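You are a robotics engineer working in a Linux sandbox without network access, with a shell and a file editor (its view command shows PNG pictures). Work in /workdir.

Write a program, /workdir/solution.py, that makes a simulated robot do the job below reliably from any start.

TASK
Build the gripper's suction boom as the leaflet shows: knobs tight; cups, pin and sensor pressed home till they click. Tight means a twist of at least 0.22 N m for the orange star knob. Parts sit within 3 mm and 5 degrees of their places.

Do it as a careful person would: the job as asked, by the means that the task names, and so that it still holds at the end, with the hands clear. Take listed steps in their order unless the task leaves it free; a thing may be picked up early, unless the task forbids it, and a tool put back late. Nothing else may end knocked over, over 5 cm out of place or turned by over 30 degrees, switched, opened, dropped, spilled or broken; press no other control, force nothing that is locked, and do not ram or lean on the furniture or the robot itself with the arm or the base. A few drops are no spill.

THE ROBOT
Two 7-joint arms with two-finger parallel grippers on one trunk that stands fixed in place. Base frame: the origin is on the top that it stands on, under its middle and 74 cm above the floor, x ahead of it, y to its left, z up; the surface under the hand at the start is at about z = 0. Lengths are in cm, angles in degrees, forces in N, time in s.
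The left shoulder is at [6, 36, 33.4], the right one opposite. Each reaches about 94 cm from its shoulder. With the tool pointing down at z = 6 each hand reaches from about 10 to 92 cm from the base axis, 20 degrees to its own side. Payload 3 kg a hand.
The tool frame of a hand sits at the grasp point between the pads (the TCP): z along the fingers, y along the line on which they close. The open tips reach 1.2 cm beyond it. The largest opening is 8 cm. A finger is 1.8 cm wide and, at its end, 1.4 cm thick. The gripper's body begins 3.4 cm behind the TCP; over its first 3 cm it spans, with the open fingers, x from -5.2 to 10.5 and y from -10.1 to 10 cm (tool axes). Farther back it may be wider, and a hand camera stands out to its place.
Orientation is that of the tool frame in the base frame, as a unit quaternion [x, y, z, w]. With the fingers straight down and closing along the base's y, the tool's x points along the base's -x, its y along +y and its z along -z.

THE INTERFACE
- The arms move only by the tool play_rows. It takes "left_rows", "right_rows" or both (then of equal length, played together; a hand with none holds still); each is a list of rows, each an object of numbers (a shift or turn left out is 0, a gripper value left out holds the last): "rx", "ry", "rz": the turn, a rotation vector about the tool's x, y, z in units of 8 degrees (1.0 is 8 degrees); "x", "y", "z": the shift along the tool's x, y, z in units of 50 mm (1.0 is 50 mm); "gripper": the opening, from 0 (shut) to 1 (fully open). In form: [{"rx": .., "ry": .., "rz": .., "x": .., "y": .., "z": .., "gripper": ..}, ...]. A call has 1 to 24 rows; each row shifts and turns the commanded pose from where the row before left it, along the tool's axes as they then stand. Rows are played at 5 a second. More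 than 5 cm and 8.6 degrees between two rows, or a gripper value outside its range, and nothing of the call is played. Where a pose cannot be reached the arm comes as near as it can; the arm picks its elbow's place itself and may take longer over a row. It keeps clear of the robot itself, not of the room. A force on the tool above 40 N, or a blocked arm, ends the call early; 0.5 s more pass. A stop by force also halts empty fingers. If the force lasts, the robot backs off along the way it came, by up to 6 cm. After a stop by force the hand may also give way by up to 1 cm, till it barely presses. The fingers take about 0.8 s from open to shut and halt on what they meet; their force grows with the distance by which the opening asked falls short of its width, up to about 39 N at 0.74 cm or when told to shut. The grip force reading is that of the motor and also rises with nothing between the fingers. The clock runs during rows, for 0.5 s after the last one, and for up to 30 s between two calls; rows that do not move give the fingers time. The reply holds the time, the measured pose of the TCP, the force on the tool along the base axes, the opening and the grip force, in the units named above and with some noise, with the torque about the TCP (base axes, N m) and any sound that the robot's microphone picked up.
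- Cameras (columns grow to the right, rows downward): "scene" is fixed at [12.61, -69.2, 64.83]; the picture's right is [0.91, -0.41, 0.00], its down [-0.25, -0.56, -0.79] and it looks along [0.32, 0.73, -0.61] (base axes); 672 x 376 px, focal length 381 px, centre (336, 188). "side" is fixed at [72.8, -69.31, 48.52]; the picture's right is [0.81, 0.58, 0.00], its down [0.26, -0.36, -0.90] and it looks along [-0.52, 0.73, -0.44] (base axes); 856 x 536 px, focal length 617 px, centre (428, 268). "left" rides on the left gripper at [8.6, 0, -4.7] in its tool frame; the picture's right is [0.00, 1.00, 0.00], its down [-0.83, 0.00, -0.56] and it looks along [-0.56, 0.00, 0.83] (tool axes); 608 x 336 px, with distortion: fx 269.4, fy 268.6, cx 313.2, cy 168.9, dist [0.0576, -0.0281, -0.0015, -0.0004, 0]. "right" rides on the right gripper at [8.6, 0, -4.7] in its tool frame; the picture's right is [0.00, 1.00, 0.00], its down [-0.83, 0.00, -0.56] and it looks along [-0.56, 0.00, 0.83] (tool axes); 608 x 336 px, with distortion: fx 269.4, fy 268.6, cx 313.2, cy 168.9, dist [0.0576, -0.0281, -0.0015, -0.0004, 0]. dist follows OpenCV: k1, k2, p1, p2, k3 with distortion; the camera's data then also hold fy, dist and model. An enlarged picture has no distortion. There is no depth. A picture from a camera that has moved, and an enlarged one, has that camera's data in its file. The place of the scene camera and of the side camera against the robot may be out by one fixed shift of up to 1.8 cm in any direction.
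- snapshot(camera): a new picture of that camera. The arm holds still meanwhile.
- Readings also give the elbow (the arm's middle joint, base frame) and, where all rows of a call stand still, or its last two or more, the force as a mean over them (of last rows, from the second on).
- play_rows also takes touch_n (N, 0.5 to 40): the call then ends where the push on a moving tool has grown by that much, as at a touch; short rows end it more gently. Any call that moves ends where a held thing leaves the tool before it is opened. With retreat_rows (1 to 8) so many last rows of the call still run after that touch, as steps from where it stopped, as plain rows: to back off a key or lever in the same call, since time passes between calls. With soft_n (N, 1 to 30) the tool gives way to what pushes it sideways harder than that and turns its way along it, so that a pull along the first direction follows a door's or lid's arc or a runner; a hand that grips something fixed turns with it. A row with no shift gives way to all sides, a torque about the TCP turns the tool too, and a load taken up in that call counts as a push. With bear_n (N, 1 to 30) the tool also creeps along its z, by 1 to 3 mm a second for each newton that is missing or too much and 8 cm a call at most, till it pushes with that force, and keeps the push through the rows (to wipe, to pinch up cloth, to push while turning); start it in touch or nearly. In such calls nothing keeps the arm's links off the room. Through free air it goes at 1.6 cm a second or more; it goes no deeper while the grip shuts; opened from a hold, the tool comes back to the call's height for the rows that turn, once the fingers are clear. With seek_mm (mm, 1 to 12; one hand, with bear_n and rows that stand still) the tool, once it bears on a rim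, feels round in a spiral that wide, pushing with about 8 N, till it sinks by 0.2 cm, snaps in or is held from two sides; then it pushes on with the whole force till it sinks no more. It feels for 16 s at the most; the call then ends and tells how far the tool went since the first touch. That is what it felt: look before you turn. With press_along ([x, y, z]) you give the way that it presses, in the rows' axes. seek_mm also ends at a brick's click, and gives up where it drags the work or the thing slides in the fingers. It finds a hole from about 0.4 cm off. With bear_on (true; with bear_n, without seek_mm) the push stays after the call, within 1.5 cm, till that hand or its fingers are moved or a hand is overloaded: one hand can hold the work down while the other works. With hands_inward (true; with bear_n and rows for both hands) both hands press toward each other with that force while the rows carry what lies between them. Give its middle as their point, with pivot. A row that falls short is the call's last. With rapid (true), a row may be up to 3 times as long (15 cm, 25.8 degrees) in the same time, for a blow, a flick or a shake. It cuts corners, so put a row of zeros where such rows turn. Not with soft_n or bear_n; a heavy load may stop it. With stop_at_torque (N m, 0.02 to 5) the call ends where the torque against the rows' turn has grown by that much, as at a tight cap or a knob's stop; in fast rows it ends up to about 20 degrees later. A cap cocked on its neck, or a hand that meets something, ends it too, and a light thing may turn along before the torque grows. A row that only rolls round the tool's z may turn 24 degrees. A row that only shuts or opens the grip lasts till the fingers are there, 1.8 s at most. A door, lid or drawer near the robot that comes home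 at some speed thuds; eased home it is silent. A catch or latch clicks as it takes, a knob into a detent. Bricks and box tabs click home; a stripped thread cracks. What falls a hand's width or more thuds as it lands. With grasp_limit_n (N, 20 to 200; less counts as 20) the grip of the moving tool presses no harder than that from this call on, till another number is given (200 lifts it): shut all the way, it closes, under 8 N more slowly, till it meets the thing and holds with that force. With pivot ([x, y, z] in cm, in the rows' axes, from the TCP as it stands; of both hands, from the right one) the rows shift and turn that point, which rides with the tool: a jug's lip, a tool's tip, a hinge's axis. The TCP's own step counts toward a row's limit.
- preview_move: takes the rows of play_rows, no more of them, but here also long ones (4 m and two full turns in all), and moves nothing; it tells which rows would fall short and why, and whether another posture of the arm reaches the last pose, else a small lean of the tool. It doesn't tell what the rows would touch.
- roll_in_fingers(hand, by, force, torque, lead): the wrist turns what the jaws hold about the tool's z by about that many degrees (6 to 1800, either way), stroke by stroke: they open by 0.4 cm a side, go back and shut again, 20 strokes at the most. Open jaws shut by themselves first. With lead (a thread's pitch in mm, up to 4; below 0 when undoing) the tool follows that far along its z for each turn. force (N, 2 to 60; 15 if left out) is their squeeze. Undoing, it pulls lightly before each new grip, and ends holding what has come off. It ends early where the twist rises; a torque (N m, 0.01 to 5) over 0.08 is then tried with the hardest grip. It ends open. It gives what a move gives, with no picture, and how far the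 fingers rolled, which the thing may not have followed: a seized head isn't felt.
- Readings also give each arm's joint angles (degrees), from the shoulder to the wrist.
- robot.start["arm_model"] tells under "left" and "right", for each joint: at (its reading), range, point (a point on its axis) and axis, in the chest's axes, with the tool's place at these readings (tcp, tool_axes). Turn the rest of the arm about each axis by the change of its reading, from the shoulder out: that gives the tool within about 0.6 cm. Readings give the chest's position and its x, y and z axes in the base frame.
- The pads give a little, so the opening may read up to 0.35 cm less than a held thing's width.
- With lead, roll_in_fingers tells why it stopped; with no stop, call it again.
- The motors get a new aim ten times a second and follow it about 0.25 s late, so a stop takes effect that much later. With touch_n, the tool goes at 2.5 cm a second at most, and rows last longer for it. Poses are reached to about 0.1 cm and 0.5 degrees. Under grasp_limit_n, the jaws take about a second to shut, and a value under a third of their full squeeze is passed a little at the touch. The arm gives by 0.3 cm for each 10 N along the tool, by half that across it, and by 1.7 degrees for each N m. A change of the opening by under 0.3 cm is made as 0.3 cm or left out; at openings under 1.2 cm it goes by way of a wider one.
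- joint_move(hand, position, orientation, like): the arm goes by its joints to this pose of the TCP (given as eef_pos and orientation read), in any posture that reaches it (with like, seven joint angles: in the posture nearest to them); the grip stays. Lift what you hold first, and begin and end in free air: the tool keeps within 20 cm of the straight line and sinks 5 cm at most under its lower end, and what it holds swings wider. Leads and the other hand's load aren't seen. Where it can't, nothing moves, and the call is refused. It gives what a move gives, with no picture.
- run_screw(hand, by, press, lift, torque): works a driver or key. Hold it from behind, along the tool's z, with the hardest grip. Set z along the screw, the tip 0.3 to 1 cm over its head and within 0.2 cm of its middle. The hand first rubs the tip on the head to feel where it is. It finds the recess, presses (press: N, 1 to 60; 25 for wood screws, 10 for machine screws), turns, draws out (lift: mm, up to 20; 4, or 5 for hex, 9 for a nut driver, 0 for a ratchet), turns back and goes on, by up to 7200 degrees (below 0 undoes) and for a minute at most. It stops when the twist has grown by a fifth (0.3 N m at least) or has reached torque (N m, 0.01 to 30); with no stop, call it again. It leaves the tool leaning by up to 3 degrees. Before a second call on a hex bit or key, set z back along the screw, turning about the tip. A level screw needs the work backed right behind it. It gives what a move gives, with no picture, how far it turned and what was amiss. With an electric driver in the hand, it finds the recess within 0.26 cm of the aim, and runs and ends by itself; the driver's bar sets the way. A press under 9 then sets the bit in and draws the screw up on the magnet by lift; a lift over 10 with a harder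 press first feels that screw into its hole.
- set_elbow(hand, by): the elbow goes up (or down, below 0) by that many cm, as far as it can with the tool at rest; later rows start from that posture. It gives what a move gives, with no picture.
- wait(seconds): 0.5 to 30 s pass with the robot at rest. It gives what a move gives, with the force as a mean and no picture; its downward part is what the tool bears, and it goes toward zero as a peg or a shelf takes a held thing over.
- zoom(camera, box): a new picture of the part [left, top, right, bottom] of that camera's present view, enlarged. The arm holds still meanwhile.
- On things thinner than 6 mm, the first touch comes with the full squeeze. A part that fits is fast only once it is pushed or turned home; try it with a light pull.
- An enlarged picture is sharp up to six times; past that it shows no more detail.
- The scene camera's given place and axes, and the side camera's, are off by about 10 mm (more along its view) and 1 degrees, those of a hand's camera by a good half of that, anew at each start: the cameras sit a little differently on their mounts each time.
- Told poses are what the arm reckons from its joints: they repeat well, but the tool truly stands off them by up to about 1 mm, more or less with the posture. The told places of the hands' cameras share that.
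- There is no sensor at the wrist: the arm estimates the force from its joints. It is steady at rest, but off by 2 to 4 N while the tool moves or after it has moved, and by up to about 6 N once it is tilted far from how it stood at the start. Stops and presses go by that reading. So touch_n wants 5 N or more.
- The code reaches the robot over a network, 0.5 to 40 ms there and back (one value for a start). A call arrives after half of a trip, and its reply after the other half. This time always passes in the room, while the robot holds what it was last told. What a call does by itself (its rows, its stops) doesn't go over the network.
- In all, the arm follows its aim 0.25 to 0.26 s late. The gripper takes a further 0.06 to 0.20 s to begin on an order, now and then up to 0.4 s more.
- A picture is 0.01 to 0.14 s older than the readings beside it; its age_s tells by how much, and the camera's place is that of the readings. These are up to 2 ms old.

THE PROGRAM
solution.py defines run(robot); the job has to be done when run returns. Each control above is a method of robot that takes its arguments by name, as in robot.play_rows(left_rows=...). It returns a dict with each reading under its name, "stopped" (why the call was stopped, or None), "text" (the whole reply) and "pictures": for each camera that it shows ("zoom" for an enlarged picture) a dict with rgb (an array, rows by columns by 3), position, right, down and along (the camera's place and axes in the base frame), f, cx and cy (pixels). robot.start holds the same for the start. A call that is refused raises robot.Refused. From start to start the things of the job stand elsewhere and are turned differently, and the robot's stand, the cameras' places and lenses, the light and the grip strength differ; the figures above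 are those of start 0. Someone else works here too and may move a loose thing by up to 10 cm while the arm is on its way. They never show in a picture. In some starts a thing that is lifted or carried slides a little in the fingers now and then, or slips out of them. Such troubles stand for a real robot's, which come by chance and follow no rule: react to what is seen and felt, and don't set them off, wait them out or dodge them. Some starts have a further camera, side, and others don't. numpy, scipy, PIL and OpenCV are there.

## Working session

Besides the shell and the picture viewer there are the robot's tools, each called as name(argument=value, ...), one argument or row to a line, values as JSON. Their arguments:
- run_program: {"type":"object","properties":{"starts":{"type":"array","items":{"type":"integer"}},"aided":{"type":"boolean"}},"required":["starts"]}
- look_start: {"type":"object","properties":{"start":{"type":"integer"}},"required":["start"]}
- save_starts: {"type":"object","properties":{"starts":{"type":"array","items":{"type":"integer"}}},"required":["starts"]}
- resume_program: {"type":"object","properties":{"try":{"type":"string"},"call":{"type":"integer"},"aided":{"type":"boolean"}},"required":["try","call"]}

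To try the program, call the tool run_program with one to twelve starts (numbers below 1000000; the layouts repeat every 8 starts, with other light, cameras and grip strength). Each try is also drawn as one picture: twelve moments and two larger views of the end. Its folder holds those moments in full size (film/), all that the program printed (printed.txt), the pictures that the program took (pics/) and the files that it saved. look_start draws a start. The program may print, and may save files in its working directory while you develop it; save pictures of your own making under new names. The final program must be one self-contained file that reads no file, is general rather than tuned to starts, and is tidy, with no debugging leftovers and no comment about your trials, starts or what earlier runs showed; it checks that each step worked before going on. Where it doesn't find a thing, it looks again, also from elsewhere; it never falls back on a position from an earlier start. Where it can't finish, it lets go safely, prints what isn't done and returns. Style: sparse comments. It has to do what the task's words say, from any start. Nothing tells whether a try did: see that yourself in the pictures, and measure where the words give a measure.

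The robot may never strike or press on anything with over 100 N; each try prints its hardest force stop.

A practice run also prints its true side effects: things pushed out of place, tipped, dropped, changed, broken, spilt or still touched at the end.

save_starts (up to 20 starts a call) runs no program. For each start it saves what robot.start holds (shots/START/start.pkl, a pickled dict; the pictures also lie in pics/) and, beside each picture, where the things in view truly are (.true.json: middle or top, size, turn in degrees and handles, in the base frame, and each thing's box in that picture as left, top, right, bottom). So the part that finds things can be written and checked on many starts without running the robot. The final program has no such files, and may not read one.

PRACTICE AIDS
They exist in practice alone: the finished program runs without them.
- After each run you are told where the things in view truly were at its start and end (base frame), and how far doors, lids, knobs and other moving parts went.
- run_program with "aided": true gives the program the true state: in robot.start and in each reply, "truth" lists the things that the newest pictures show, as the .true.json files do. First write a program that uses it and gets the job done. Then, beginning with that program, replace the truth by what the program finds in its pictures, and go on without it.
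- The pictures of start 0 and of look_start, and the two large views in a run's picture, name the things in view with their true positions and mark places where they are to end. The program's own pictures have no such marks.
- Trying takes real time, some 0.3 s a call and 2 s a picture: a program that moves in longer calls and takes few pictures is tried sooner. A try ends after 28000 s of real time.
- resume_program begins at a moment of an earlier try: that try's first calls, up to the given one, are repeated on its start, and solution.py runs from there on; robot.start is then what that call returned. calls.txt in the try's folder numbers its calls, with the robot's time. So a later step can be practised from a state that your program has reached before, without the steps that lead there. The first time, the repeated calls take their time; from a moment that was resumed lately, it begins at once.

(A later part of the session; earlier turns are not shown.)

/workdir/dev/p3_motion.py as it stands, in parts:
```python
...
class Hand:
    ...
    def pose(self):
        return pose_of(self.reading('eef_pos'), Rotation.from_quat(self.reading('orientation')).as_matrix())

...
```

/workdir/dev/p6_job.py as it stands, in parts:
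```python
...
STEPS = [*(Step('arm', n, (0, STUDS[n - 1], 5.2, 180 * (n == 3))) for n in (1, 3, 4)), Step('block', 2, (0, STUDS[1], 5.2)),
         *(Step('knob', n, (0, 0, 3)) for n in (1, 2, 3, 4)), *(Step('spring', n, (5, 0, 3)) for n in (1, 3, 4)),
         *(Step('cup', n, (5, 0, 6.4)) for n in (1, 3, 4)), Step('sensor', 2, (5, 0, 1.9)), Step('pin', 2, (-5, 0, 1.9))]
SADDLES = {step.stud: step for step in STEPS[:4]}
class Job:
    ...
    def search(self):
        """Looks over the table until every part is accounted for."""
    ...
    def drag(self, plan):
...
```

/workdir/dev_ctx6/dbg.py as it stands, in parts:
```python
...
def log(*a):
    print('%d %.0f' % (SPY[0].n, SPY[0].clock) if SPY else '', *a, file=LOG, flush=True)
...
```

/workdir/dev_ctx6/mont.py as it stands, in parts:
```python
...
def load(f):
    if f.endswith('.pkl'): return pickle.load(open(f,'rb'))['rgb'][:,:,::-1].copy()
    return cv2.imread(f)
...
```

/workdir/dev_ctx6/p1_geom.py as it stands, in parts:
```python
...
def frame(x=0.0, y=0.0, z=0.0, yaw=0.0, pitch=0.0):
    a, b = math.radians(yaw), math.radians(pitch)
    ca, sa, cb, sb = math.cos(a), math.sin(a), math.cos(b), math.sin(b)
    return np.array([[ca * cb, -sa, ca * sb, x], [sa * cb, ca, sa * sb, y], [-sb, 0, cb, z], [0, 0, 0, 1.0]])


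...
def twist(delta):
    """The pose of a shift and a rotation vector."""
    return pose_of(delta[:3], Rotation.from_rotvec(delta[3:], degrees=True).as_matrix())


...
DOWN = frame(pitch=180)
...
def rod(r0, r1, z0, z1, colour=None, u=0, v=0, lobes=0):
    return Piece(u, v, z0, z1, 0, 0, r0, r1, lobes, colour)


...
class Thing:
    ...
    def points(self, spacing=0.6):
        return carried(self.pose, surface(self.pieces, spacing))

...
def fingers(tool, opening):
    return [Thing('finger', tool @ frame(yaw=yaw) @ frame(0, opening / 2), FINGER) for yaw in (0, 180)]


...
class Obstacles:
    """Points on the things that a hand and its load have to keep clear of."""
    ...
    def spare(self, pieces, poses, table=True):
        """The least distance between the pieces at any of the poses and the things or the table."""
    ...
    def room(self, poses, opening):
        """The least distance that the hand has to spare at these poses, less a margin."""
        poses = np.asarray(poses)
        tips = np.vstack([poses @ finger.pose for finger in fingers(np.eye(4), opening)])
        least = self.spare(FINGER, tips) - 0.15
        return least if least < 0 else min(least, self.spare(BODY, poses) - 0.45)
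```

```bash
cd /workdir && cp -r dev dev_ctx7 && cat dev/t_common.py dev/t16.py dev/x7.py dev/sim.py dev/ed.py dev/lg.sh dev/show.sh; ls runs | tail -30; ls tmp | head -50
```

```text
import sys,pickle,glob,json,time
exec(open('dev/p1_geom.py').read()); exec(open('dev/p2_vision.py').read())
sys.path.insert(0,'dev')
from mont import mont
np.set_printoptions(precision=3,suppress=True,linewidth=170)
CAM_AX = np.array([[0, 1., 0], [-0.8266, 0, -0.5627], [-0.5627, 0, 0.8266]]).T
U,_,V=np.linalg.svd(CAM_AX); MOUNT=pose_of([8.58,0,-4.72],U@V)
class H:
    def __init__(s,m): s.mount=m
X=np.load('tmp/D0.npy'); H0={'left':H(MOUNT@twist(X[:6])),'right':H(MOUNT@twist(X[6:12]))}
def old(f,hand=None):
    p=pickle.load(open(f,'rb')); h=p['hand']
    C=np.c_[p['right'],p['down'],p['along']]; U,_,V=np.linalg.svd(C); C=U@V
    return Picture(p,hand or H0[h],pose_of(p['last'][h+'_eef_pos'],C@MOUNT[:3,:3].T),p['last'][h+'_opening'])
def draw(pic,things,others=(),z=2,col=(255,0,255),im=None):
    if im is None: im=cv2.resize((255*(pic.rgb[:,:,::-1]/255.)**.75).astype(np.uint8),None,fx=z,fy=z,interpolation=cv2.INTER_CUBIC)
    for th in things:
        t=Template(pic,[th],[o for o in [*things,*others] if o is not th])
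        for u in pic.project(t.edges): cv2.circle(im,tuple(int(x) for x in ((u+.5)*z-.5)*16),20,col,-1,cv2.LINE_AA,4)
    return im
def xyy(T): return np.r_[T[:3,3],np.degrees(np.arctan2(T[1,0],T[0,0]))]
def load(f,hand=None):
    d=pickle.load(open(f,'rb')); d['rgb']=cv2.imdecode(d['png'],1)[:,:,::-1].copy()
    p=Picture(d,hand or H(d['mount']),d['tool'],d['opening']); p.d=d; p.name=f; p.truth=d['truth']; return p
def bgr(p): return p.rgb[:,:,::-1].copy()
exec(open('dev/p3_motion.py').read()); exec(open('dev/p4_world.py').read())
VERB=[1]
def log(*a):
    if VERB[0]: print(*a)
KN={'black cup arm':'arm','yellow stem spring':'spring','red locator block':'block','blue bellows cup':'cup','tall locating pin':'pin','orange-tipped sensor':'sensor','orange star knob':'knob'}
def true_things(pics):
    T={}
    for p in pics:
        for t in p.truth:
            k=KN.get(t['name'])
            if not k: continue
            x,y,_=t['centre']; yaw=t['yaw']+90
            P=frame(x,y,t['foot_top_z'][0],yaw+(30 if k=='knob' else 0))@frame(-2.3 if k=='arm' else 0)
            T[(k,round(x),round(y))]=Thing(k,P)
    return list(T.values())
exec(open('dev/t_common.py').read())
import re,ast
F=[]
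for d in sorted(glob.glob('runs/032_*')):
    for l in open(d+'/log.txt'):
        m=re.search(r"FALLEN (p\d+) h (\S+) (\{.*\})",l)
        if m: t=ast.literal_eval(m[3]); F.append((d+'/'+m[1]+'.pkl',KN[t['name']],float(m[2]),t))
pickle.dump(F,open('tmp/fallen.pkl','wb'))
from collections import Counter
print(len(F)); print(sorted(Counter((k,t['tilt'],t['centre'][2]) for f,k,h,t in F).items()))
seen=Counter(); ims=[]
for f,k,h,t in F:
    key=(k,round(t['tilt']/12)); seen[key]+=1
    if t['tilt']>8 and (seen[key] in((1,3,5,7) if k in('pin',) else (1,3) if k in('sensor','cup') else (1,))):
        im=cv2.resize(bgr(load(f)),(400,221),interpolation=cv2.INTER_AREA); cv2.putText(im,'%s %d'%(k,t['tilt']),(5,18),0,.6,(0,255,255),2); ims.append(im)
while len(ims)%3: ims.append(ims[0]*0)
cv2.imwrite('tmp/a.png',np.vstack([np.hstack(ims[k:k+3]) for k in range(0,len(ims),3)]))

def _build(self):
    self.survey(); W = self.world
    rng = np.random.default_rng(int(abs(self.hands[0].told_mount[0, 3] + self.hands[0].mount[0, 3]) * 1e4))
    order = ['cup', 'sensor', 'pin', 'cup', 'cup', 'block', 'knob', 'knob', 'knob', 'knob', 'spring', 'arm', 'arm', 'arm', 'spring']
    for kind in order:
        try:
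            parts = [t for t in W.loose if t.kind == kind]; seat = W.boom.pose @ frame(0, 0, 16)
            plan = self.first_reachable(heapq.merge(*(islice(Planner(self.hands, W, p, seat).direct(self.hands), 10) for p in parts), key=lambda p: p.cost))
            plan = self.approach(plan, lambda: Planner(self.hands, W, plan.part, seat).direct([plan.hand]))
            hand = plan.hand; self.take(plan)
            grid = carried(W.boom.pose, np.mgrid[-16:21:2, -36:41:2, 0:1].reshape(3, -1).T)
            free = distance(W.things(), grid[:, None] + np.outer((1, 4, 7, 10), (0, 0, 1)), 14.0).min(1)
            for k in np.argsort(-np.minimum(free, 8) + np.linalg.norm(grid - hand.aim[:3, 3], axis=1) / 15)[:40:4]:
                tilt = rng.uniform(30, 50); h = rng.uniform(3, 8)
                tool = hand.from_polar(*hand.polar(frame(*grid[k]) @ DOWN)[:2], 0, rng.uniform(-60, 60)) @ frame(pitch=tilt)
                pose = tool @ inverse(hand.aim) @ hand.load.pose
                tool = shifted(tool, z=h - hand.load.at(pose).points()[:, 2].min())
                try:
                    self.travel(hand, tool); break
                except Trouble as e: log('x', e)
            hand.grip(wide(kind, plan.grasp)); hand.load = None; hand.play([hand.aim], rest=10)
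            hand.go([shifted(hand.aim, z=5)], opening=8)
        except Trouble as e:
            log('TROUBLE', e)
            for h in self.hands: h.load = None
            continue
        self.look_down(hand, np.r_[hand.aim[:2, 3], 8]); p = hand.picture()
        for t in p.truth:
            if KN.get(t['name']) == kind and distance([x for x in W.things() if x.kind in (kind, 'junk')], np.array(t['centre'], float), 9.) > 0.8 and t['centre'][2] > -1:
                for near in (None, 1):
                    try:
                        self.look_down(hand, t['centre'], near and hand.aim @ frame(yaw=120)); q = hand.picture([Thing('', frame(*t['centre']), (rod(5, 5, 0, 0.1),))]); log('FALLEN', q.name, 'h %.1f' % h, t)
                    except Trouble: pass
                W.fixed.append(Thing('junk', frame(*t['centre'][:2]), (rod(max(t['size']) / 2, max(t['size']) / 2, 0, round(t['foot_top_z'][1])),)))
    log('OVERVIEW'); self.overview(0)
Job.build = _build
import sys,pickle,json,time
for f in ('p1_geom','p2_vision','p3_motion','p4_world','p5_plan','p6_job'): exec(open(f'dev/{f}.py').read())
np.set_printoptions(precision=1,suppress=True,linewidth=170)
def log(*a):
    if a[0] in ('NO ROUTE','TROUBLE'): print('  ',*a)
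def dump(x): return ''
def xyy(T): return np.r_[T[:2,3],np.degrees(np.arctan2(T[1,0],T[0,0]))]
KN={'black cup arm':'arm','yellow stem spring':'spring','red locator block':'block','blue bellows cup':'cup','tall locating pin':'pin','orange-tipped sensor':'sensor','orange star knob':'knob'}
LEAF={0:(53.7,-1,0.3),1:(45.6,21,3),7:(55,14.6,-2.5)}
class R:
    class Refused(Exception): pass
    def __init__(s,n): s.start=pickle.load(open(f'shots/{n}/start.pkl','rb'))
def truth(n):
    T={}
    import glob
    for m in (n,n+8):
        for f in glob.glob(f'shots/{m}/pics/*.true.json'):
            d=json.load(open(f)); d=d['things'] if isinstance(d,dict) else d
            for t in d:
                k=KN.get(t['name']); x,y,_=t['centre']
                if k and all(q!=k or abs(a-x)+abs(b-y)>1 for q,a,b in T): T[k,x,y]=Thing(k,frame(x,y,t['foot_top_z'][0],t['yaw']+90+30*(k=='knob'))@frame(-2.3*(k=='arm')))
    return list(T.values())
Hand.reaches=lambda s,p:max(map(s.strain,p))<math.inf
def teleport(s,poses,opening=None,**k):
    s.aim=poses[-1]; s.op=s.op if opening is None else opening
    if s.load: TOPS.append(round(max(p[2,3] for p in poses)))
TOPS=[]; Hand.op=8; Hand.opening=property(lambda s:s.op)
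Hand.go=teleport; Hand.raise_elbow=lambda s:None
class Sim(Job):
    def survey(s):
        W=s.world; W.loose=s.parts; pin=[t for t in W.loose if t.kind=='pin'][0].pose[:2,3]
        W.boom=Thing('boom',frame(pin[0]+4,pin[1]+40)); W.rack=Thing('rack',frame(pin[0]+3,pin[1])); x,y,a=s.leaf
        W.fence.pose=frame(30,pin[1]+104); W.fixed+=[W.boom,W.rack,Thing('leaflet',frame(x,y,.3,a,30))]+[Thing('strip', shifted(c.pose, z=-0.8)) for c in W.loose if c.kind == 'cup']
    def search(s): pass
    def measure(s,*a): pass
    def approach(s,plan,replan):
        mounting=plan.seat[2,3]>1
        g=plan.grasp; t=time.process_time()
        print('  %s %s %s c%.1f u%g sp%d ti%d sk%d st%d ro%d w%g'%(plan.part.kind,plan.hand.side[0],'M' if mounting else 'STAGE' if g.use!='drag' else 'DRAG',plan.cost,g.u,g.spin,g.tilt,g.skew,g.stroke,g.roll,g.width),xyy(plan.part.pose),'' if mounting else xyy(plan.seat),'%.0fs'%(t-s.t)) if (plan.cost>3.5 or plan.part.kind=='block' or not mounting or s.v) else 0; s.t=t
        s.look_down(plan.hand,plan.part.pose[:3,3]); h=plan.hand; s.travel(h,shifted(pick_pose(plan.part.pose,g),*plan.way*APPROACH),wide(plan.part.kind,g,True))
        if g.use!='drag':
            s.world.loose.remove(plan.part); h.load=plan.part.at(shifted(swung(plan.part.pose,g),*plan.way*APPROACH))
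            try: s.travel(h,s.tool_for(h,plan.seat,HOVER[plan.part.kind] if mounting else 3))
            finally: h.load=None; s.world.loose.append(plan.part)
            h.aim=shifted(plan.seat@held_at(g),z=5)
        return plan
    def mount(s,plan): s.world.loose.remove(plan.part); plan.part.pose=plan.seat; s.world.fitted.append(plan.part)
    def relocate(s,plan): plan.part.pose=plan.seat
def random_layout(n):
    rng=np.random.default_rng(n); U=rng.uniform
    dx,dy=rng.choice([0,0,0,-5,5]),rng.choice([-10,-5,0,0,5,10,15]); O=frame(dx,dy)
    P=[Thing('pin',O@frame(26,-37,.5)),Thing('sensor',O@frame(32,-37,.5))]+[Thing('cup',O@frame(43,y,.8)) for y in(-19,-27,-35)]
    leaf=(U(50.5,55.5)+dx,U(-5,15)+dy,U(-4,12))
    F=[Thing('boom',O@frame(30,3)),Thing('rack',O@frame(29,-37)),Thing('leaflet',frame(*leaf[:2],.3,leaf[2],30)),Thing('base',frame(6,36)),Thing('base',frame(6,-36))]
    for k,c,xs,ys,a in(('block',1,(16,33),(-29,-23),25),('arm',3,(14,39),(28,50),35),('spring',3,(34,51),(24,46),0),('knob',4,(33.5,47),(-8,24),30)):
        while sum(t.kind==k for t in P)<c:
            t=Thing(k,O@frame(U(*xs),U(*ys),0,U(-a,a))); q=t.points(); 
            if min(distance(P+F,q*(1,1,0)+(0,0,z)).min() for z in (0.3,2,4))>(0.1 if k=='block' else .4) and distance(P[5:],q,9.).min()>1.8: P.append(t)
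    return P,leaf
def blockonly(j):
    j.survey(); W=j.world; b=W.boom
    for t,v,y in zip([t for t in W.loose if t.kind=='arm' and j.v==-1],(STUDS[0],*STUDS[2:]),(0,180,0)): W.loose.remove(t); t.pose=b.pose@frame(0,v,5.2,y); W.fitted.append(t)
    for k in range(5):
        if j.work_on(STEPS[3],k): break
if __name__=='__main__':
  for n in map(int,sys.argv[2:]):
    j=Sim(R(0)); j.v=int(sys.argv[1]); j.parts,j.leaf=(truth(n),json.load(open('tmp/leaf.json'))[n]) if n<8 else random_layout(n); j.t=t0=time.process_time(); print('L',n,[xyy(t.pose)[:2]-(26,-37) for t in j.parts if t.kind=='pin'][0],[xyy(t.pose) for t in j.parts if t.kind=='block'][0])
    try: j.build() if j.v>=0 else blockonly(j)
    except Trouble as e: print('  FAILED',e)
    print('  total %.0fs'%(time.process_time()-t0),TOPS); TOPS.clear()
def sub(p, *pairs):
    s = open(p).read()
    for a, b in pairs:
        assert s.count(a) == 1, (p, s.count(a), a)
        s = s.replace(a, b)
    open(p, 'w').write(s)
def cut(p, a, b, new):
    s = open(p).read(); i = s.index(a); j = s.index(b, i) if b else len(s)
    open(p, 'w').write(s[:i] + new + s[j:])
P1,P2,P3,P4,P5,P6=('dev/%s.py'%n for n in('p1_geom','p2_vision','p3_motion','p4_world','p5_plan','p6_job'))
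# usage: lg.sh RUN  -> log without motion lines
grep -v '^[0-9]* [0-9]*    [lr] [0-9]' /workdir/runs/$1/log.txt | grep -v ' PIC ' | cut -c1-220
# usage: show.sh RUN FROM TO
awk -v a=$2 -v b=$3 '$1>=a && $1<=b' /workdir/runs/$1/log.txt | grep -v " PIC \|preview" | sed "s/; the commanded.*//; s/{'hardest press[^}]*}//; s/the held thing left the tool/LEFT/; s/ (left hand)\| (right hand)//" | cut -c1-${4:-200}
025_start2
026_start0
026_start1
026_start10
026_start3
026_start4
026_start5
026_start6
026_start7
027_start0
028_start0
029_start0
029_start4
030_start14
030_start15
030_start16
030_start17
030_start18
030_start19
030_start20
030_start21
030_start22
030_start25
030_start3
030_start5
031_start21
032_start11
032_start12
032_start2
032_start23
D0.npy
H.pkl
a.png
a.py
a.txt
b.png
b.txt
c.png
c.txt
fallen.pkl
leaf.json
m.png
o1
o1.txt
o2
o2.txt
prof
s0.txt
s1.txt
scene.png
side0.png
side1.png
```

```bash
cd /workdir && for r in runs/029* runs/030* runs/026* runs/025* runs/024*; do echo "== $r"; grep -n "left the tool\|SLID" $r/log.txt | grep -v TROUBLE | sed 's/; the commanded.*//' | cut -c1-170; done 2>/dev/null | head -90; cat runs/030_start17/printed.txt; ls runs/030_start17 | head -20
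```

```text
== runs/029_start0
== runs/029_start4
== runs/030_start14
== runs/030_start15
== runs/030_start16
184:169 256    l 4  [32.55, 38.46, 10.96] yaw 3 lean 12 F [-1.0, -1.5, -0.5] Tz -0.02 op 0.0 22.1 E [ 7 36 66] sw -0 stopped in row 4 (left hand): the held thing left the
1168:965 1597    r 4  [31.93, -37.0, 12.37] yaw 45 lean 24 F [2.2, -0.3, 0.6] Tz 0.01 op 0.0 21.4 E [  7 -36  66] sw 0 stopped in row 4 (right hand): the held thing left 
== runs/030_start17
125:156 172    l 5  [29.15, 15.12, 3.78] yaw 3 lean 12 F [0.3, -0.3, -0.7] Tz -0.2 op 0.0 26.7 E [15 25 63] sw -6 stopped in row 5 (left hand): the held thing left the to
== runs/030_start18
== runs/030_start19
471:387 651 SLID
== runs/030_start20
1365:1166 1878    r 24  [39.82, -16.8, 18.46] yaw 67 lean 23 F [1.7, -1.6, 0.2] Tz -0.08 op 0.0 23.8 E [ 11 -31  65] sw 2 stopped in row 11 (right hand): the held thing l
== runs/030_start21
589:489 833    r 24  [21.1, 5.33, 9.55] yaw 52 lean 0 F [0.2, -1.2, -2.6] Tz -0.13 op 0.0 19.0 E [ 12 -23  63] sw -2 stopped in row 7 (right hand): the held thing left th
980:808 1416 SLID
1235:1019 1804    l 4  [45.59, 18.62, 8.39] yaw -30 lean 0 F [1.1, 0.7, 0.3] Tz 0.13 op 0.0 29.1 E [18 29 63] sw -2 stopped in row 4 (left hand): the held thing left the 
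== runs/030_start22
== runs/030_start25
184:251 220 SLID
363:390 413 SLID
473:534 595 SLID
681:703 898    r 12  [33.17, 20.66, 13.55] yaw 164 lean 0 F [0.6, -0.2, -1.7] Tz -0.04 op 0.0 26.1 E [ 23 -20  56] sw -21 stopped in row 6 (right hand): the held thing le
== runs/030_start3
166:153 247    l 24  [33.72, 3.48, 14.61] yaw -151 lean 0 F [1.4, 0.3, -1.4] Tz -0.06 op 0.0 26.2 E [11 30 65] sw 0 stopped in row 24 (left hand): the held thing left the
714:576 1002 SLID
== runs/030_start5
235:205 305    l 24  [50.98, 11.84, 12.44] yaw -40 lean 0 F [-0.9, 1.1, 0.5] Tz -0.07 op 0.0 25.5 E [21 31 62] sw 5 stopped in row 9 (left hand): the held thing left the 
== runs/026_start0
398:332 525 SLID
427:349 546 SLID
452:364 566 SLID
515:409 632 SLID
544:426 654 SLID
636:489 748 SLID
665:506 770 SLID
695:524 796 SLID
892:688 1091 SLID
921:705 1112 SLID
951:723 1136 SLID
1012:766 1193 SLID
1041:783 1214 SLID
1130:844 1295 SLID
1254:944 1501 SLID
1283:961 1522 SLID
1360:1017 1600    l 4  [29.87, -2.59, 13.62] yaw -120 lean 0 F [-1.5, -0.7, 0.1] Tz 0.02 op 0.0 20.7 E [15 28 64] sw 6 stopped in row 4 (left hand): the held thing left t
1416:1068 1661 SLID
1427:1073 1669 SLID
1462:1102 1710 SLID
1549:1167 1798 SLID
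1578:1184 1819 SLID
1607:1201 1840 SLID
1631:1215 1858 SLID
1692:1258 1915 SLID
1718:1273 1933 SLID
1748:1291 1958 SLID
1971:1495 2308 SLID
2062:1555 2406 SLID
2153:1615 2503 SLID
2246:1677 2607 SLID
2337:1737 2711 SLID
== runs/026_start1
== runs/026_start10
376:327 511 SLID
405:344 534 SLID
495:406 627 SLID
510:417 643    r 2  [30.17, 19.12, 12.52] yaw -120 lean 4 F [-0.2, 1.2, 0.6] Tz 0.09 op 0.0 18.3 E [ 18 -18  58] sw -10 stopped in row 2 (right hand): the held thing left
589:481 730 SLID
661:530 798 SLID
690:547 820 SLID
902:719 1136 SLID
931:736 1158 SLID
1026:803 1258 SLID
1055:820 1281 SLID
1085:838 1305 SLID
1146:881 1359 SLID
1172:896 1378 SLID
1262:957 1457 SLID
1291:974 1478 SLID
1321:992 1504 SLID
1384:1039 1578 SLID
1413:1056 1600 SLID
1535:1145 1732 SLID
1564:1162 1753 SLID
1592:1179 1776 SLID
1686:1245 1867 SLID
1716:1263 1892 SLID
1782:1312 1964 SLID
1808:1327 1983 SLID
skipped ('knob', 4)
done
calls.txt
d0111.pkl
d0544.pkl
film
film.png
log.txt
p0005.pkl
p0008.pkl
p0011.pkl
p0014.pkl
p0019.pkl
p0022.pkl
p0025.pkl
p0028.pkl
p0031.pkl
p0034.pkl
p0049.pkl
p0052.pkl
p0055.pkl
p0058.pkl
```

```bash
cd /workdir && python dev/t16.py
```

```text
74
[(('arm', 0, 3.7), 6), (('arm', 90, 1.8), 4), (('block', 0, 1.5), 4), (('block', 90, 1.8), 2), (('cup', 0, 2.1), 8), (('cup', 66, 1.9), 10), (('knob', 0, 1.2), 2), (('knob', 58, 1.4), 2), (('knob', 90, 1.6), 2), (('knob', 180, 1.2), 10), (('pin', 93, 0.9), 6), (('sensor', 93, 1.0), 6), (('spring', 90, 1.0), 12)]
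```

```bash
cd /workdir && export OMP_NUM_THREADS=1 OPENBLAS_NUM_THREADS=1 && cat > dev/t17.py <<'EOF'
import sys
for f in ('p1_geom','p2_vision','p3_motion','p4_world','p5_plan','p6_job'): exec(open(f'dev/{f}.py').read())
stage=int(sys.argv[1]); R,H,TOP=map(float,sys.argv[2:5])
boom=Thing('boom',frame()); M={}
for s in STEPS[:stage]:
    host=boom if s in SADDLES.values() else M[SADDLES[s.stud]]
    M[s]=Thing(s.kind,host.pose@frame(*s.place))
A=Obstacles([boom,*M.values()])
def orient(yaw,tilt,roll): return frame(0,0,0,yaw,-tilt)@twist([0,0,0,roll,0,0])@DOWN
def low(P,op): return min(f.points(1.0)[:,2].min() for f in fingers(P,op))
free=Obstacles([Thing('pole',frame(0,200))])
pinch=[];sloppy=[];drag=[]
op=2*R+1.0
for tilt in (0,-12,12,-24,24,35,-35,45,-45,52,-52,60,-60):
  for roll in (0,-10,10,-20,20):
    for short in (0,.5,1.0):
      for dz in (0,.4,.8):
        P=frame(z=H+dz)@orient(0,tilt,roll)@frame(z=-short)
        if free.room([P],op)>0 and low(P,op)<TOP-0.5:
            (sloppy if roll else pinch).append(P)
    P=orient(0,tilt,roll); lx,ly=np.sign(P[2,:2].round(3)); P=frame(z=TOP)@P@frame(.9*lx,1.4*ly,-1.2)
    if free.room([P],0)>0: drag.append(P)
print(len(pinch),len(sloppy),len(drag))
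pinch=pinch[::1]; sloppy=sloppy[::3]
part=(rod(R,R,0,TOP),)
for u in range(8,-9,-1):
    row=''
    for v in range(-25,26):
        c='#'
        if A.spare(part,[frame(u,v)],False)<-0.1: row+=' '; continue
        for ch,L,o in (('.',pinch,op),('s',sloppy,op),('d',drag,0)):
            offs=[0] if ch!='d' else [0,0.65*R]
            if any(A.room([frame(u,v,0,yaw)@frame(s*off)@P],o)>0 for P in L for yaw in range(0,360,15) for off in offs for s in ((1,-1) if off else (1,))): c=ch; break
        row+=c
    print('%3d'%u,row,flush=True)
EOF
(time python dev/t17.py 4 1.55 1.8 2.35 > tmp/o1.txt) 2>&1 | grep real & (time python dev/t17.py 10 1.0 1.0 2.0 > tmp/o2.txt) 2>&1 | grep real; wait; cat tmp/o1.txt tmp/o2.txt
```

```text
real	5m20.422s
real	6m30.384s
61 204 46
  8 ...................................................
  7 .......ssss.............................ssss.......
  6 ..     sssss...........................sssds     ..
  5 ..     dddss...........................sddds     ..
  4        ddddd.....sss............sddddddddddd     ..
  3         ###ddddddddddsdddddddd#######dd####       .
  2         #######dd#####ddddd################       .
  1         ###################################       .
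  0         ###################################       .
 -1         ###################################       .
 -2         ###############################dddd       .
 -3         dddddddddd#####dd#######ddddddddsdd       .
 -4        ..........dddddddddddds..............     ..
 -5 ..     ..........ssddds.....................     ..
 -6 ..     ..........ssdsss.....................     ..
 -7 ..................ssss.............................
 -8 ...................................................
44 64 43
  8 ........sss.............................ssss.......
  7 .......sssss...........................ssssss......
  6 ......sssdss...........................ssddss......
  5 ..     dddds..........................ssdddd     ..
  4        d##dd.....sss............ddddddd####d     ..
  3        ####ddd...dd##ds....ddddddd##########     ..
  2        #####################################     ..
  1        #####################################     ..
  0        #####################################     ..
 -1        #####################################     ..
 -2        #####################################     ..
 -3        dddddddddd###########ddddddddddss.ddd     ..
 -4        ....s....ddd####ddddddd..............     ..
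 -5 ..     .........sdddddss....................     ..
 -6 ................sssddss............................
 -7 .................ssssss............................
 -8 ..................ssss.............................
```

```bash
cd /workdir && cat > dev/t18.py <<'EOF'
import glob,re,ast,numpy as np
for d in sorted(glob.glob('runs/032_*')):
    L=open(d+'/log.txt').read().split('\n'); kind=None; rel=None; print(d)
    for i,l in enumerate(L):
        if ' PLAN ' in l:
            if kind and not got: print('  ',kind,'not seen',rel)
            kind=l.split()[3]; got=False; rel=None
        m=re.search(r"[lr] 11  \[(.*?)\]",l)
        if m: rel=np.array(eval(m[1]))
        m=re.search(r"FALLEN (p\d+) h (\S+) (\{.*\})",l)
        if m and not got:
            t=ast.literal_eval(m[3]); got=True; print('  ',kind,'h',m[2],'tilt',t['tilt'],'moved %.1f'%np.linalg.norm((t['centre']-rel)[:2]) if rel is not None else '')
EOF
python dev/t18.py; sh dev/show.sh 030_start20 1158 1172 170; cat runs/030_start20/printed.txt | tail -5
```

```text
runs/032_start11
   cup not seen [16.03 -2.98  7.29]
   sensor not seen [16.04 -4.99 10.29]
   pin not seen [15.96 -5.02  8.98]
   cup not seen [19.95  0.93  6.37]
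   cup not seen [20.02  0.88  5.8 ]
   block not seen [ 20.06 -16.98  12.72]
   knob not seen [39.97 17.04  9.11]
   knob not seen None
   knob not seen None
   knob not seen [46.02 46.98  6.99]
   spring not seen [44.06 40.97  7.69]
   arm not seen [46.01 46.92 10.57]
   arm not seen [43.99 44.94  8.77]
runs/032_start12
   cup h 4.3 tilt 66 moved 3.7
   sensor h 3.8 tilt 93 moved 4.7
   pin h 7.8 tilt 93 moved 5.1
   cup h 6.7 tilt 0 moved 2.1
   cup h 5.9 tilt 66 moved 4.2
   block h 3.1 tilt 0 moved 4.9
   knob h 6.0 tilt 180 moved 5.7
   knob not seen None
   spring h 7.7 tilt 90 moved 2.1
   arm h 3.8 tilt 90 moved 6.3
   arm h 7.6 tilt 0 moved 5.1
   spring h 4.4 tilt 90 moved 0.7
runs/032_start2
   cup h 5.4 tilt 66 moved 3.3
   sensor h 6.9 tilt 93 moved 3.6
   pin h 4.0 tilt 93 moved 0.1
   cup h 7.4 tilt 66 moved 0.4
   cup h 7.5 tilt 66 moved 4.1
   block h 5.7 tilt 0 moved 4.0
   knob h 6.8 tilt 180 moved 7.0
   knob h 7.0 tilt 58 moved 1.3
   knob h 6.4 tilt 180 moved 6.7
   knob not seen None
   spring h 5.2 tilt 90 moved 4.7
   arm h 4.9 tilt 90 moved 4.7
   arm h 4.5 tilt 0 moved 4.2
   spring h 4.5 tilt 90 moved 2.9
runs/032_start23
   cup h 6.6 tilt 0 moved 2.3
   sensor h 3.6 tilt 93 moved 6.0
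   pin h 7.8 tilt 93 moved 0.7
   cup h 4.3 tilt 0 moved 0.4
   cup h 6.3 tilt 0 moved 1.2
   block h 7.2 tilt 90 moved 4.8
   knob h 3.6 tilt 90 moved 6.0
   knob h 3.3 tilt 0 moved 19.8
   knob h 4.8 tilt 180 moved 4.4
   spring h 8.0 tilt 90 moved 10.7
   arm h 6.0 tilt 0 moved 10.1
   spring h 7.8 tilt 90 moved 6.2
1158 1867    r 1  [31.98, -32.04, 12.42] yaw 30 lean 24 F [2.2, -1.7, 1.0] Tz -0.16 op 3.16 0.1 E [  8 -33  66] sw 5  
1159 1870    r 13 {'touch_n': 8} [32.0, -31.99, 6.41] yaw 30 lean 24 F [0.0, -1.5, -0.2] Tz 0.0 op 3.16 0.1 E [ 16 -35  64] sw -2  
1160 1871    r 2  [31.98, -31.99, 6.42] yaw 30 lean 24 F [0.0, -1.5, -0.3] Tz 0.0 op 3.16 0.1 E [ 16 -35  64] sw -2  
1161 1872    r 3 {'grasp_limit_n': 200} [31.98, -31.99, 6.42] yaw 30 lean 24 F [0.2, -1.8, -0.3] Tz -0.01 op 1.78 29.6 E [ 16 -35  64] sw -2  
1162 1872     truth err [-0.02  0.01 -0.05]  tilt 0 vs 0.0
1162 1872 NOTE sensor [ 0.07 -0.01  0.  ] [ 0.2   0.41 24.38]
1162 1872     truth err [ 0.05  0.   -0.05]  tilt 0 vs 0.0
1163 1874    r 5  [31.97, -31.96, 7.92] yaw 30 lean 24 F [0.3, -2.5, -2.8] Tz -0.19 op 1.78 30.1 E [ 14 -34  65] sw -0  
1164 1876    r 4  [31.97, -31.98, 12.41] yaw 30 lean 24 F [-0.4, -1.1, -2.7] Tz -0.25 op 1.78 29.8 E [  7 -33  66] sw 5  
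1166 1878    r 24  [39.82, -16.8, 18.46] yaw 67 lean 23 F [1.7, -1.6, 0.2] Tz -0.08 op 0.0 23.8 E [ 11 -31  65] sw 2 stopped in row 11: LEFT {'heard': 'thud'}
1166 1878 TROUBLE the right hand was stopped: stopped in row 11: LEFT
1168 1883    r 22  [35.99, -36.04, 61.96] yaw -0 lean 0 F [-0.1, 0.1, -0.4] Tz -0.22 op 0.0 23.2 E [ -6 -31  63] sw 12  {'heard': 'thud, thud, thud, thud'}
1170 1887    l 14  [32.25, 41.68, 34.2] yaw -0 lean 34 F [-0.4, -1.6, -0.7] Tz -0.24 op 7.99 0.0 E [-1 33 65] sw -3  
skipped ('sensor', 2)
failed: ValueError('Number of samples, -70, must be non-negative.')
```

```bash
cd /workdir && sh dev/lg.sh 032_start11 | sed -n 28,60p; python - <<'EOF'
import pickle,glob
for f in sorted(glob.glob('/workdir/runs/030_start20/p11*.pkl'))[-9:]+sorted(glob.glob('/workdir/runs/030_start20/p12*.pkl'))[:12]:
    d=pickle.load(open(f,'rb'))
    print(f[-9:],[(t['name'][:18],t['centre'],t['tilt']) for t in d['truth'] or [] if 'sensor' in t['name']])
EOF
```

```text
92 143 NOTE cup [0.05 0.08 0.  ] [ 0.28  0.86 58.14]
92 143     truth err [ 0.05  0.09 -0.05]  tilt 0 vs 0.0
96 151 x the right hand was stopped: stopped in row 22 (right hand): the held thing left the tool; the commanded pose is now the measured one
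114 177 EXAMINE sensor [ 32.   -26.98   0.5   45.28   0.  ] -> [ 32.   -27.03   0.5   45.28   0.  ] [ 0.68  1.   12.42]
115 177 PLAN sensor left mount 0.42 Grasp(u=0, z=5.9, width=1.8, spin=195, tilt=12, skew=0, stroke=0, cost=0, use='mount', roll=0) [0. 0. 1.] [30.01 12.99 16.   74.98  0.  ]
118 182 LAST [-0.03 -0.05] [ 0.31  0.84 40.48]
123 188 NOTE sensor [0. 0. 0.] [ 0.12  0.81 22.31]
138 205 EXAMINE pin [ 26.   -27.01   0.5    0.28   0.  ] -> [ 26.06 -27.02   0.5    0.28   0.  ] [ 0.22  1.   20.54]
139 205 PLAN pin left mount 0.36 Grasp(u=0, z=7.2, width=1.4, spin=240, tilt=0, skew=0, stroke=0, cost=0, use='mount', roll=0) [0. 0. 1.] [30.01 12.99 16.   29.98  0.  ]
181 212 LAST [-0.11 -0.04] [ 0.21  1.   41.34]
186 218 NOTE pin [-0.01 -0.09  0.  ] [ 0.28  1.   25.48]
225 239 EXAMINE cup [ 42.96 -16.96   0.8    0.     0.  ] -> [ 43.   -17.02   0.8    0.     0.  ] [ 0.76  1.   17.64]
226 239 PLAN cup left mount 0.03 Grasp(u=0, z=2.5, width=4.1, spin=270, tilt=0, skew=0, stroke=0, cost=0, use='mount', roll=0) [0. 0. 1.] [30.01 12.99 16.   -0.02  0.  ]
229 244 LAST [ 0.01 -0.05] [ 0.46  1.   46.44]
234 251 NOTE cup [-0.02 -0.13  0.  ] [ 0.29  0.98 55.98]
253 278 EXAMINE cup [42.99 -9.07  0.8   0.    0.  ] -> [42.99 -9.02  0.8   0.    0.  ] [ 0.77  1.   17.64]
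254 278 PLAN cup right mount 0.07 Grasp(u=0, z=2.5, width=4.1, spin=60, tilt=0, skew=0, stroke=0, cost=0, use='mount', roll=0) [0. 0. 1.] [30.01 12.99 16.   44.98  0.  ]
257 281 LAST [0.03 0.02] [ 0.42  0.99 48.42]
262 289 NOTE cup [0.05 0.03 0.  ] [ 0.28  0.9  58.86]
281 317 EXAMINE block [ 15.33 -15.08   0.   -14.98   0.  ] -> [ 15.35 -15.08   0.   -15.04   0.  ] [ 0.64  0.99 63.51]
282 317 PLAN block left mount 2.55 Grasp(u=np.float64(4.3), z=2.9, width=3.6, spin=180, tilt=12, skew=0, stroke=0, cost=np.float64(0.5375), use='mount', roll=0) [0. 0. 1.] [30.01 12.99 16.   -0.02  0.  ]
286 326 LAST [-0.04  0.02] [ 0.56  0.89 69.31]
291 332 NOTE block [-0.14 -0.02  0.  ] [ 0.34  0.68 34.51]
308 358 EXAMINE knob [45.79 20.17  0.   50.35  0.  ] -> [45.81 20.16  0.   50.74  0.  ] [ 0.6   1.   10.95]
309 358 PLAN knob left mount 0.35 Grasp(u=0, z=2.3, width=2.97, spin=300, tilt=0, skew=0, stroke=180, cost=0.0, use='mount', roll=0) [0. 0. 1.] [30.01 12.99 16.   59.98  0.  ]
312 363 LAST [-0.02  0.01] [ 0.64  1.   15.6 ]
317 369 NOTE knob [0.02 0.03 0.  ] [ 0.4   1.   17.25]
335 395 EXAMINE knob [46.4  10.28  0.   11.54  0.  ] -> [46.46 10.08  0.   13.71  0.  ] [ 0.61  1.   10.95]
336 395 PLAN knob right mount 0.43 Grasp(u=0, z=2.3, width=2.97, spin=0, tilt=0, skew=0, stroke=180, cost=0.0, use='mount', roll=0) [0. 0. 1.] [  30.01   12.99   16.   -165.02    0.  ]
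339 401 LAST [-0.04  0.  ] [ 0.61  1.   16.2 ]
343 409 TROUBLE the knob was not gripped
352 422 EXAMINE knob [46.44 10.08  0.   13.75  0.  ] -> [46.48 10.07  0.   13.69  0.  ] [ 0.59  1.   10.95]
353 422 PLAN knob left mount 0.46 Grasp(u=0, z=2.3, width=2.97, spin=0, tilt=0, skew=0, stroke=180, cost=0.0, use='mount', roll=0) [0. 0. 1.] [30.01 12.99 16.   -0.02  0.  ]
p1162.pkl [('orange-tipped sens', [32.0, -32.0, 4.6], 0)]
p1171.pkl [('orange-tipped sens', [25.1, 34.8, -73.0], 93)]
p1174.pkl [('orange-tipped sens', [25.1, 34.8, -73.0], 93)]
p1177.pkl [('orange-tipped sens', [25.1, 34.8, -73.0], 93)]
p1180.pkl [('orange-tipped sens', [25.1, 34.8, -73.0], 93)]
p1185.pkl [('orange-tipped sens', [25.1, 34.8, -73.0], 93)]
p1188.pkl [('orange-tipped sens', [25.1, 34.8, -73.0], 93)]
p1191.pkl [('orange-tipped sens', [25.1, 34.8, -73.0], 93)]
p1194.pkl [('orange-tipped sens', [25.1, 34.8, -73.0], 93)]
```

View /workdir/runs/030_start20/film.png

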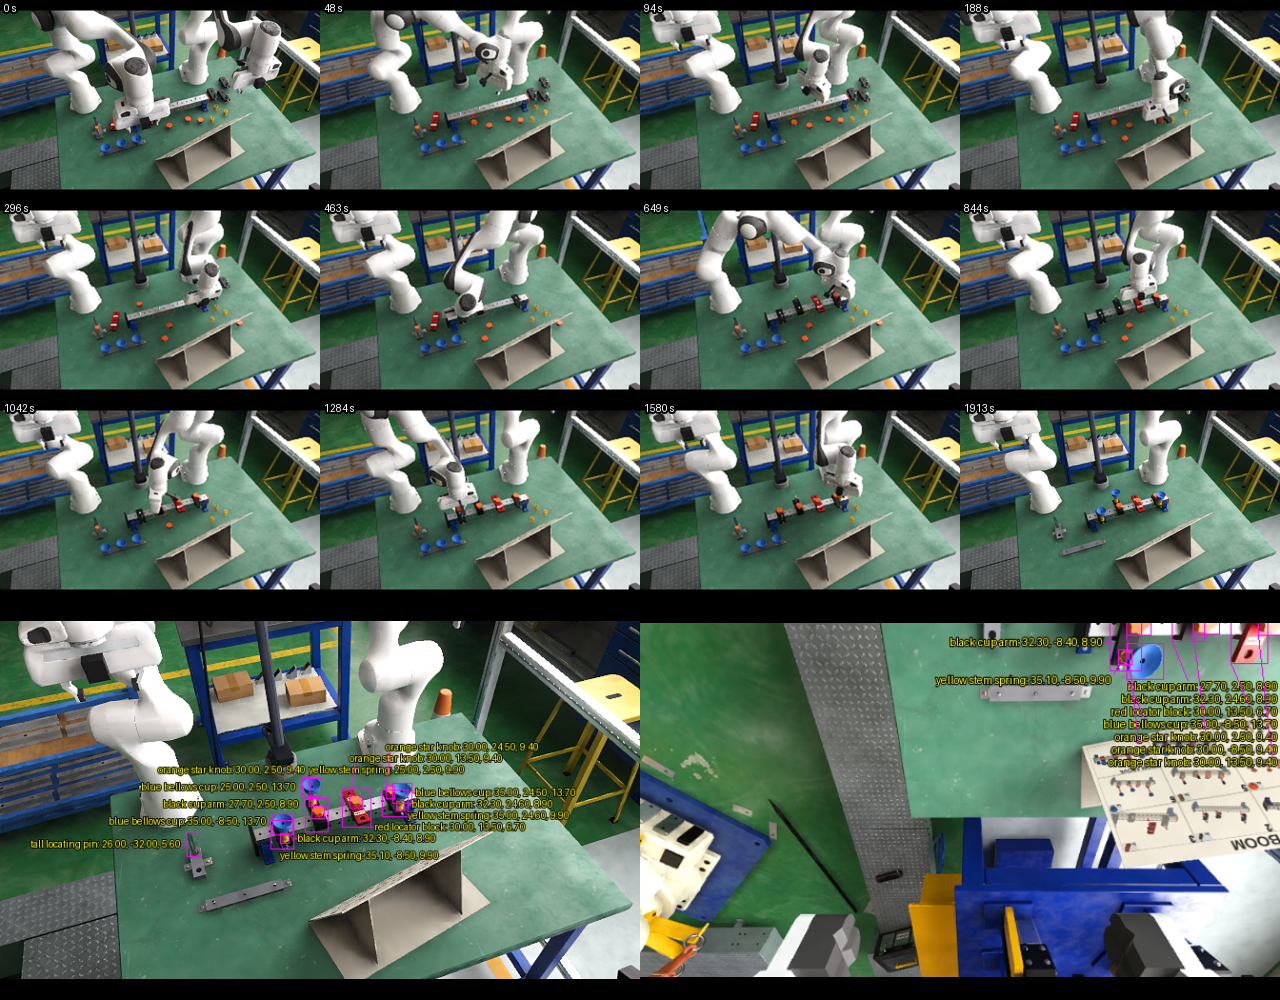

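```bash
cd /workdir && python - <<'EOF'
import pickle,glob
for f in sorted(glob.glob('/workdir/runs/032_start11/p*.pkl'))[-8:]:
    d=pickle.load(open(f,'rb'))
    print(f[-9:],[(t['name'][:10],t['centre'],t['tilt']) for t in d['truth'] or []])
EOF
sh dev/lg.sh 032_start11 | tail -5; sh dev/lg.sh 032_start11 | grep -n "FALLEN" | head -3
```

```text
p0487.pkl []
p0490.pkl []
p0493.pkl []
p0496.pkl []
p0501.pkl []
p0504.pkl []
p0507.pkl []
p0510.pkl []
466 541 PLAN spring left mount 0.01 Grasp(u=0, z=2.4, width=1.95, spin=345, tilt=0, skew=0, stroke=0, cost=0, use='mount', roll=0) [0. 0. 1.] [ 30.01  12.99  16.   -75.02   0.  ]
469 544 LAST [ 0.01 -0.01] [ 0.48  1.   22.05]
474 550 NOTE spring [ 0.01  0.03 -0.  ] [ 0.33  0.98 15.9 ]
484 562 OVERVIEW
514 589 DONE 61.28882528
```

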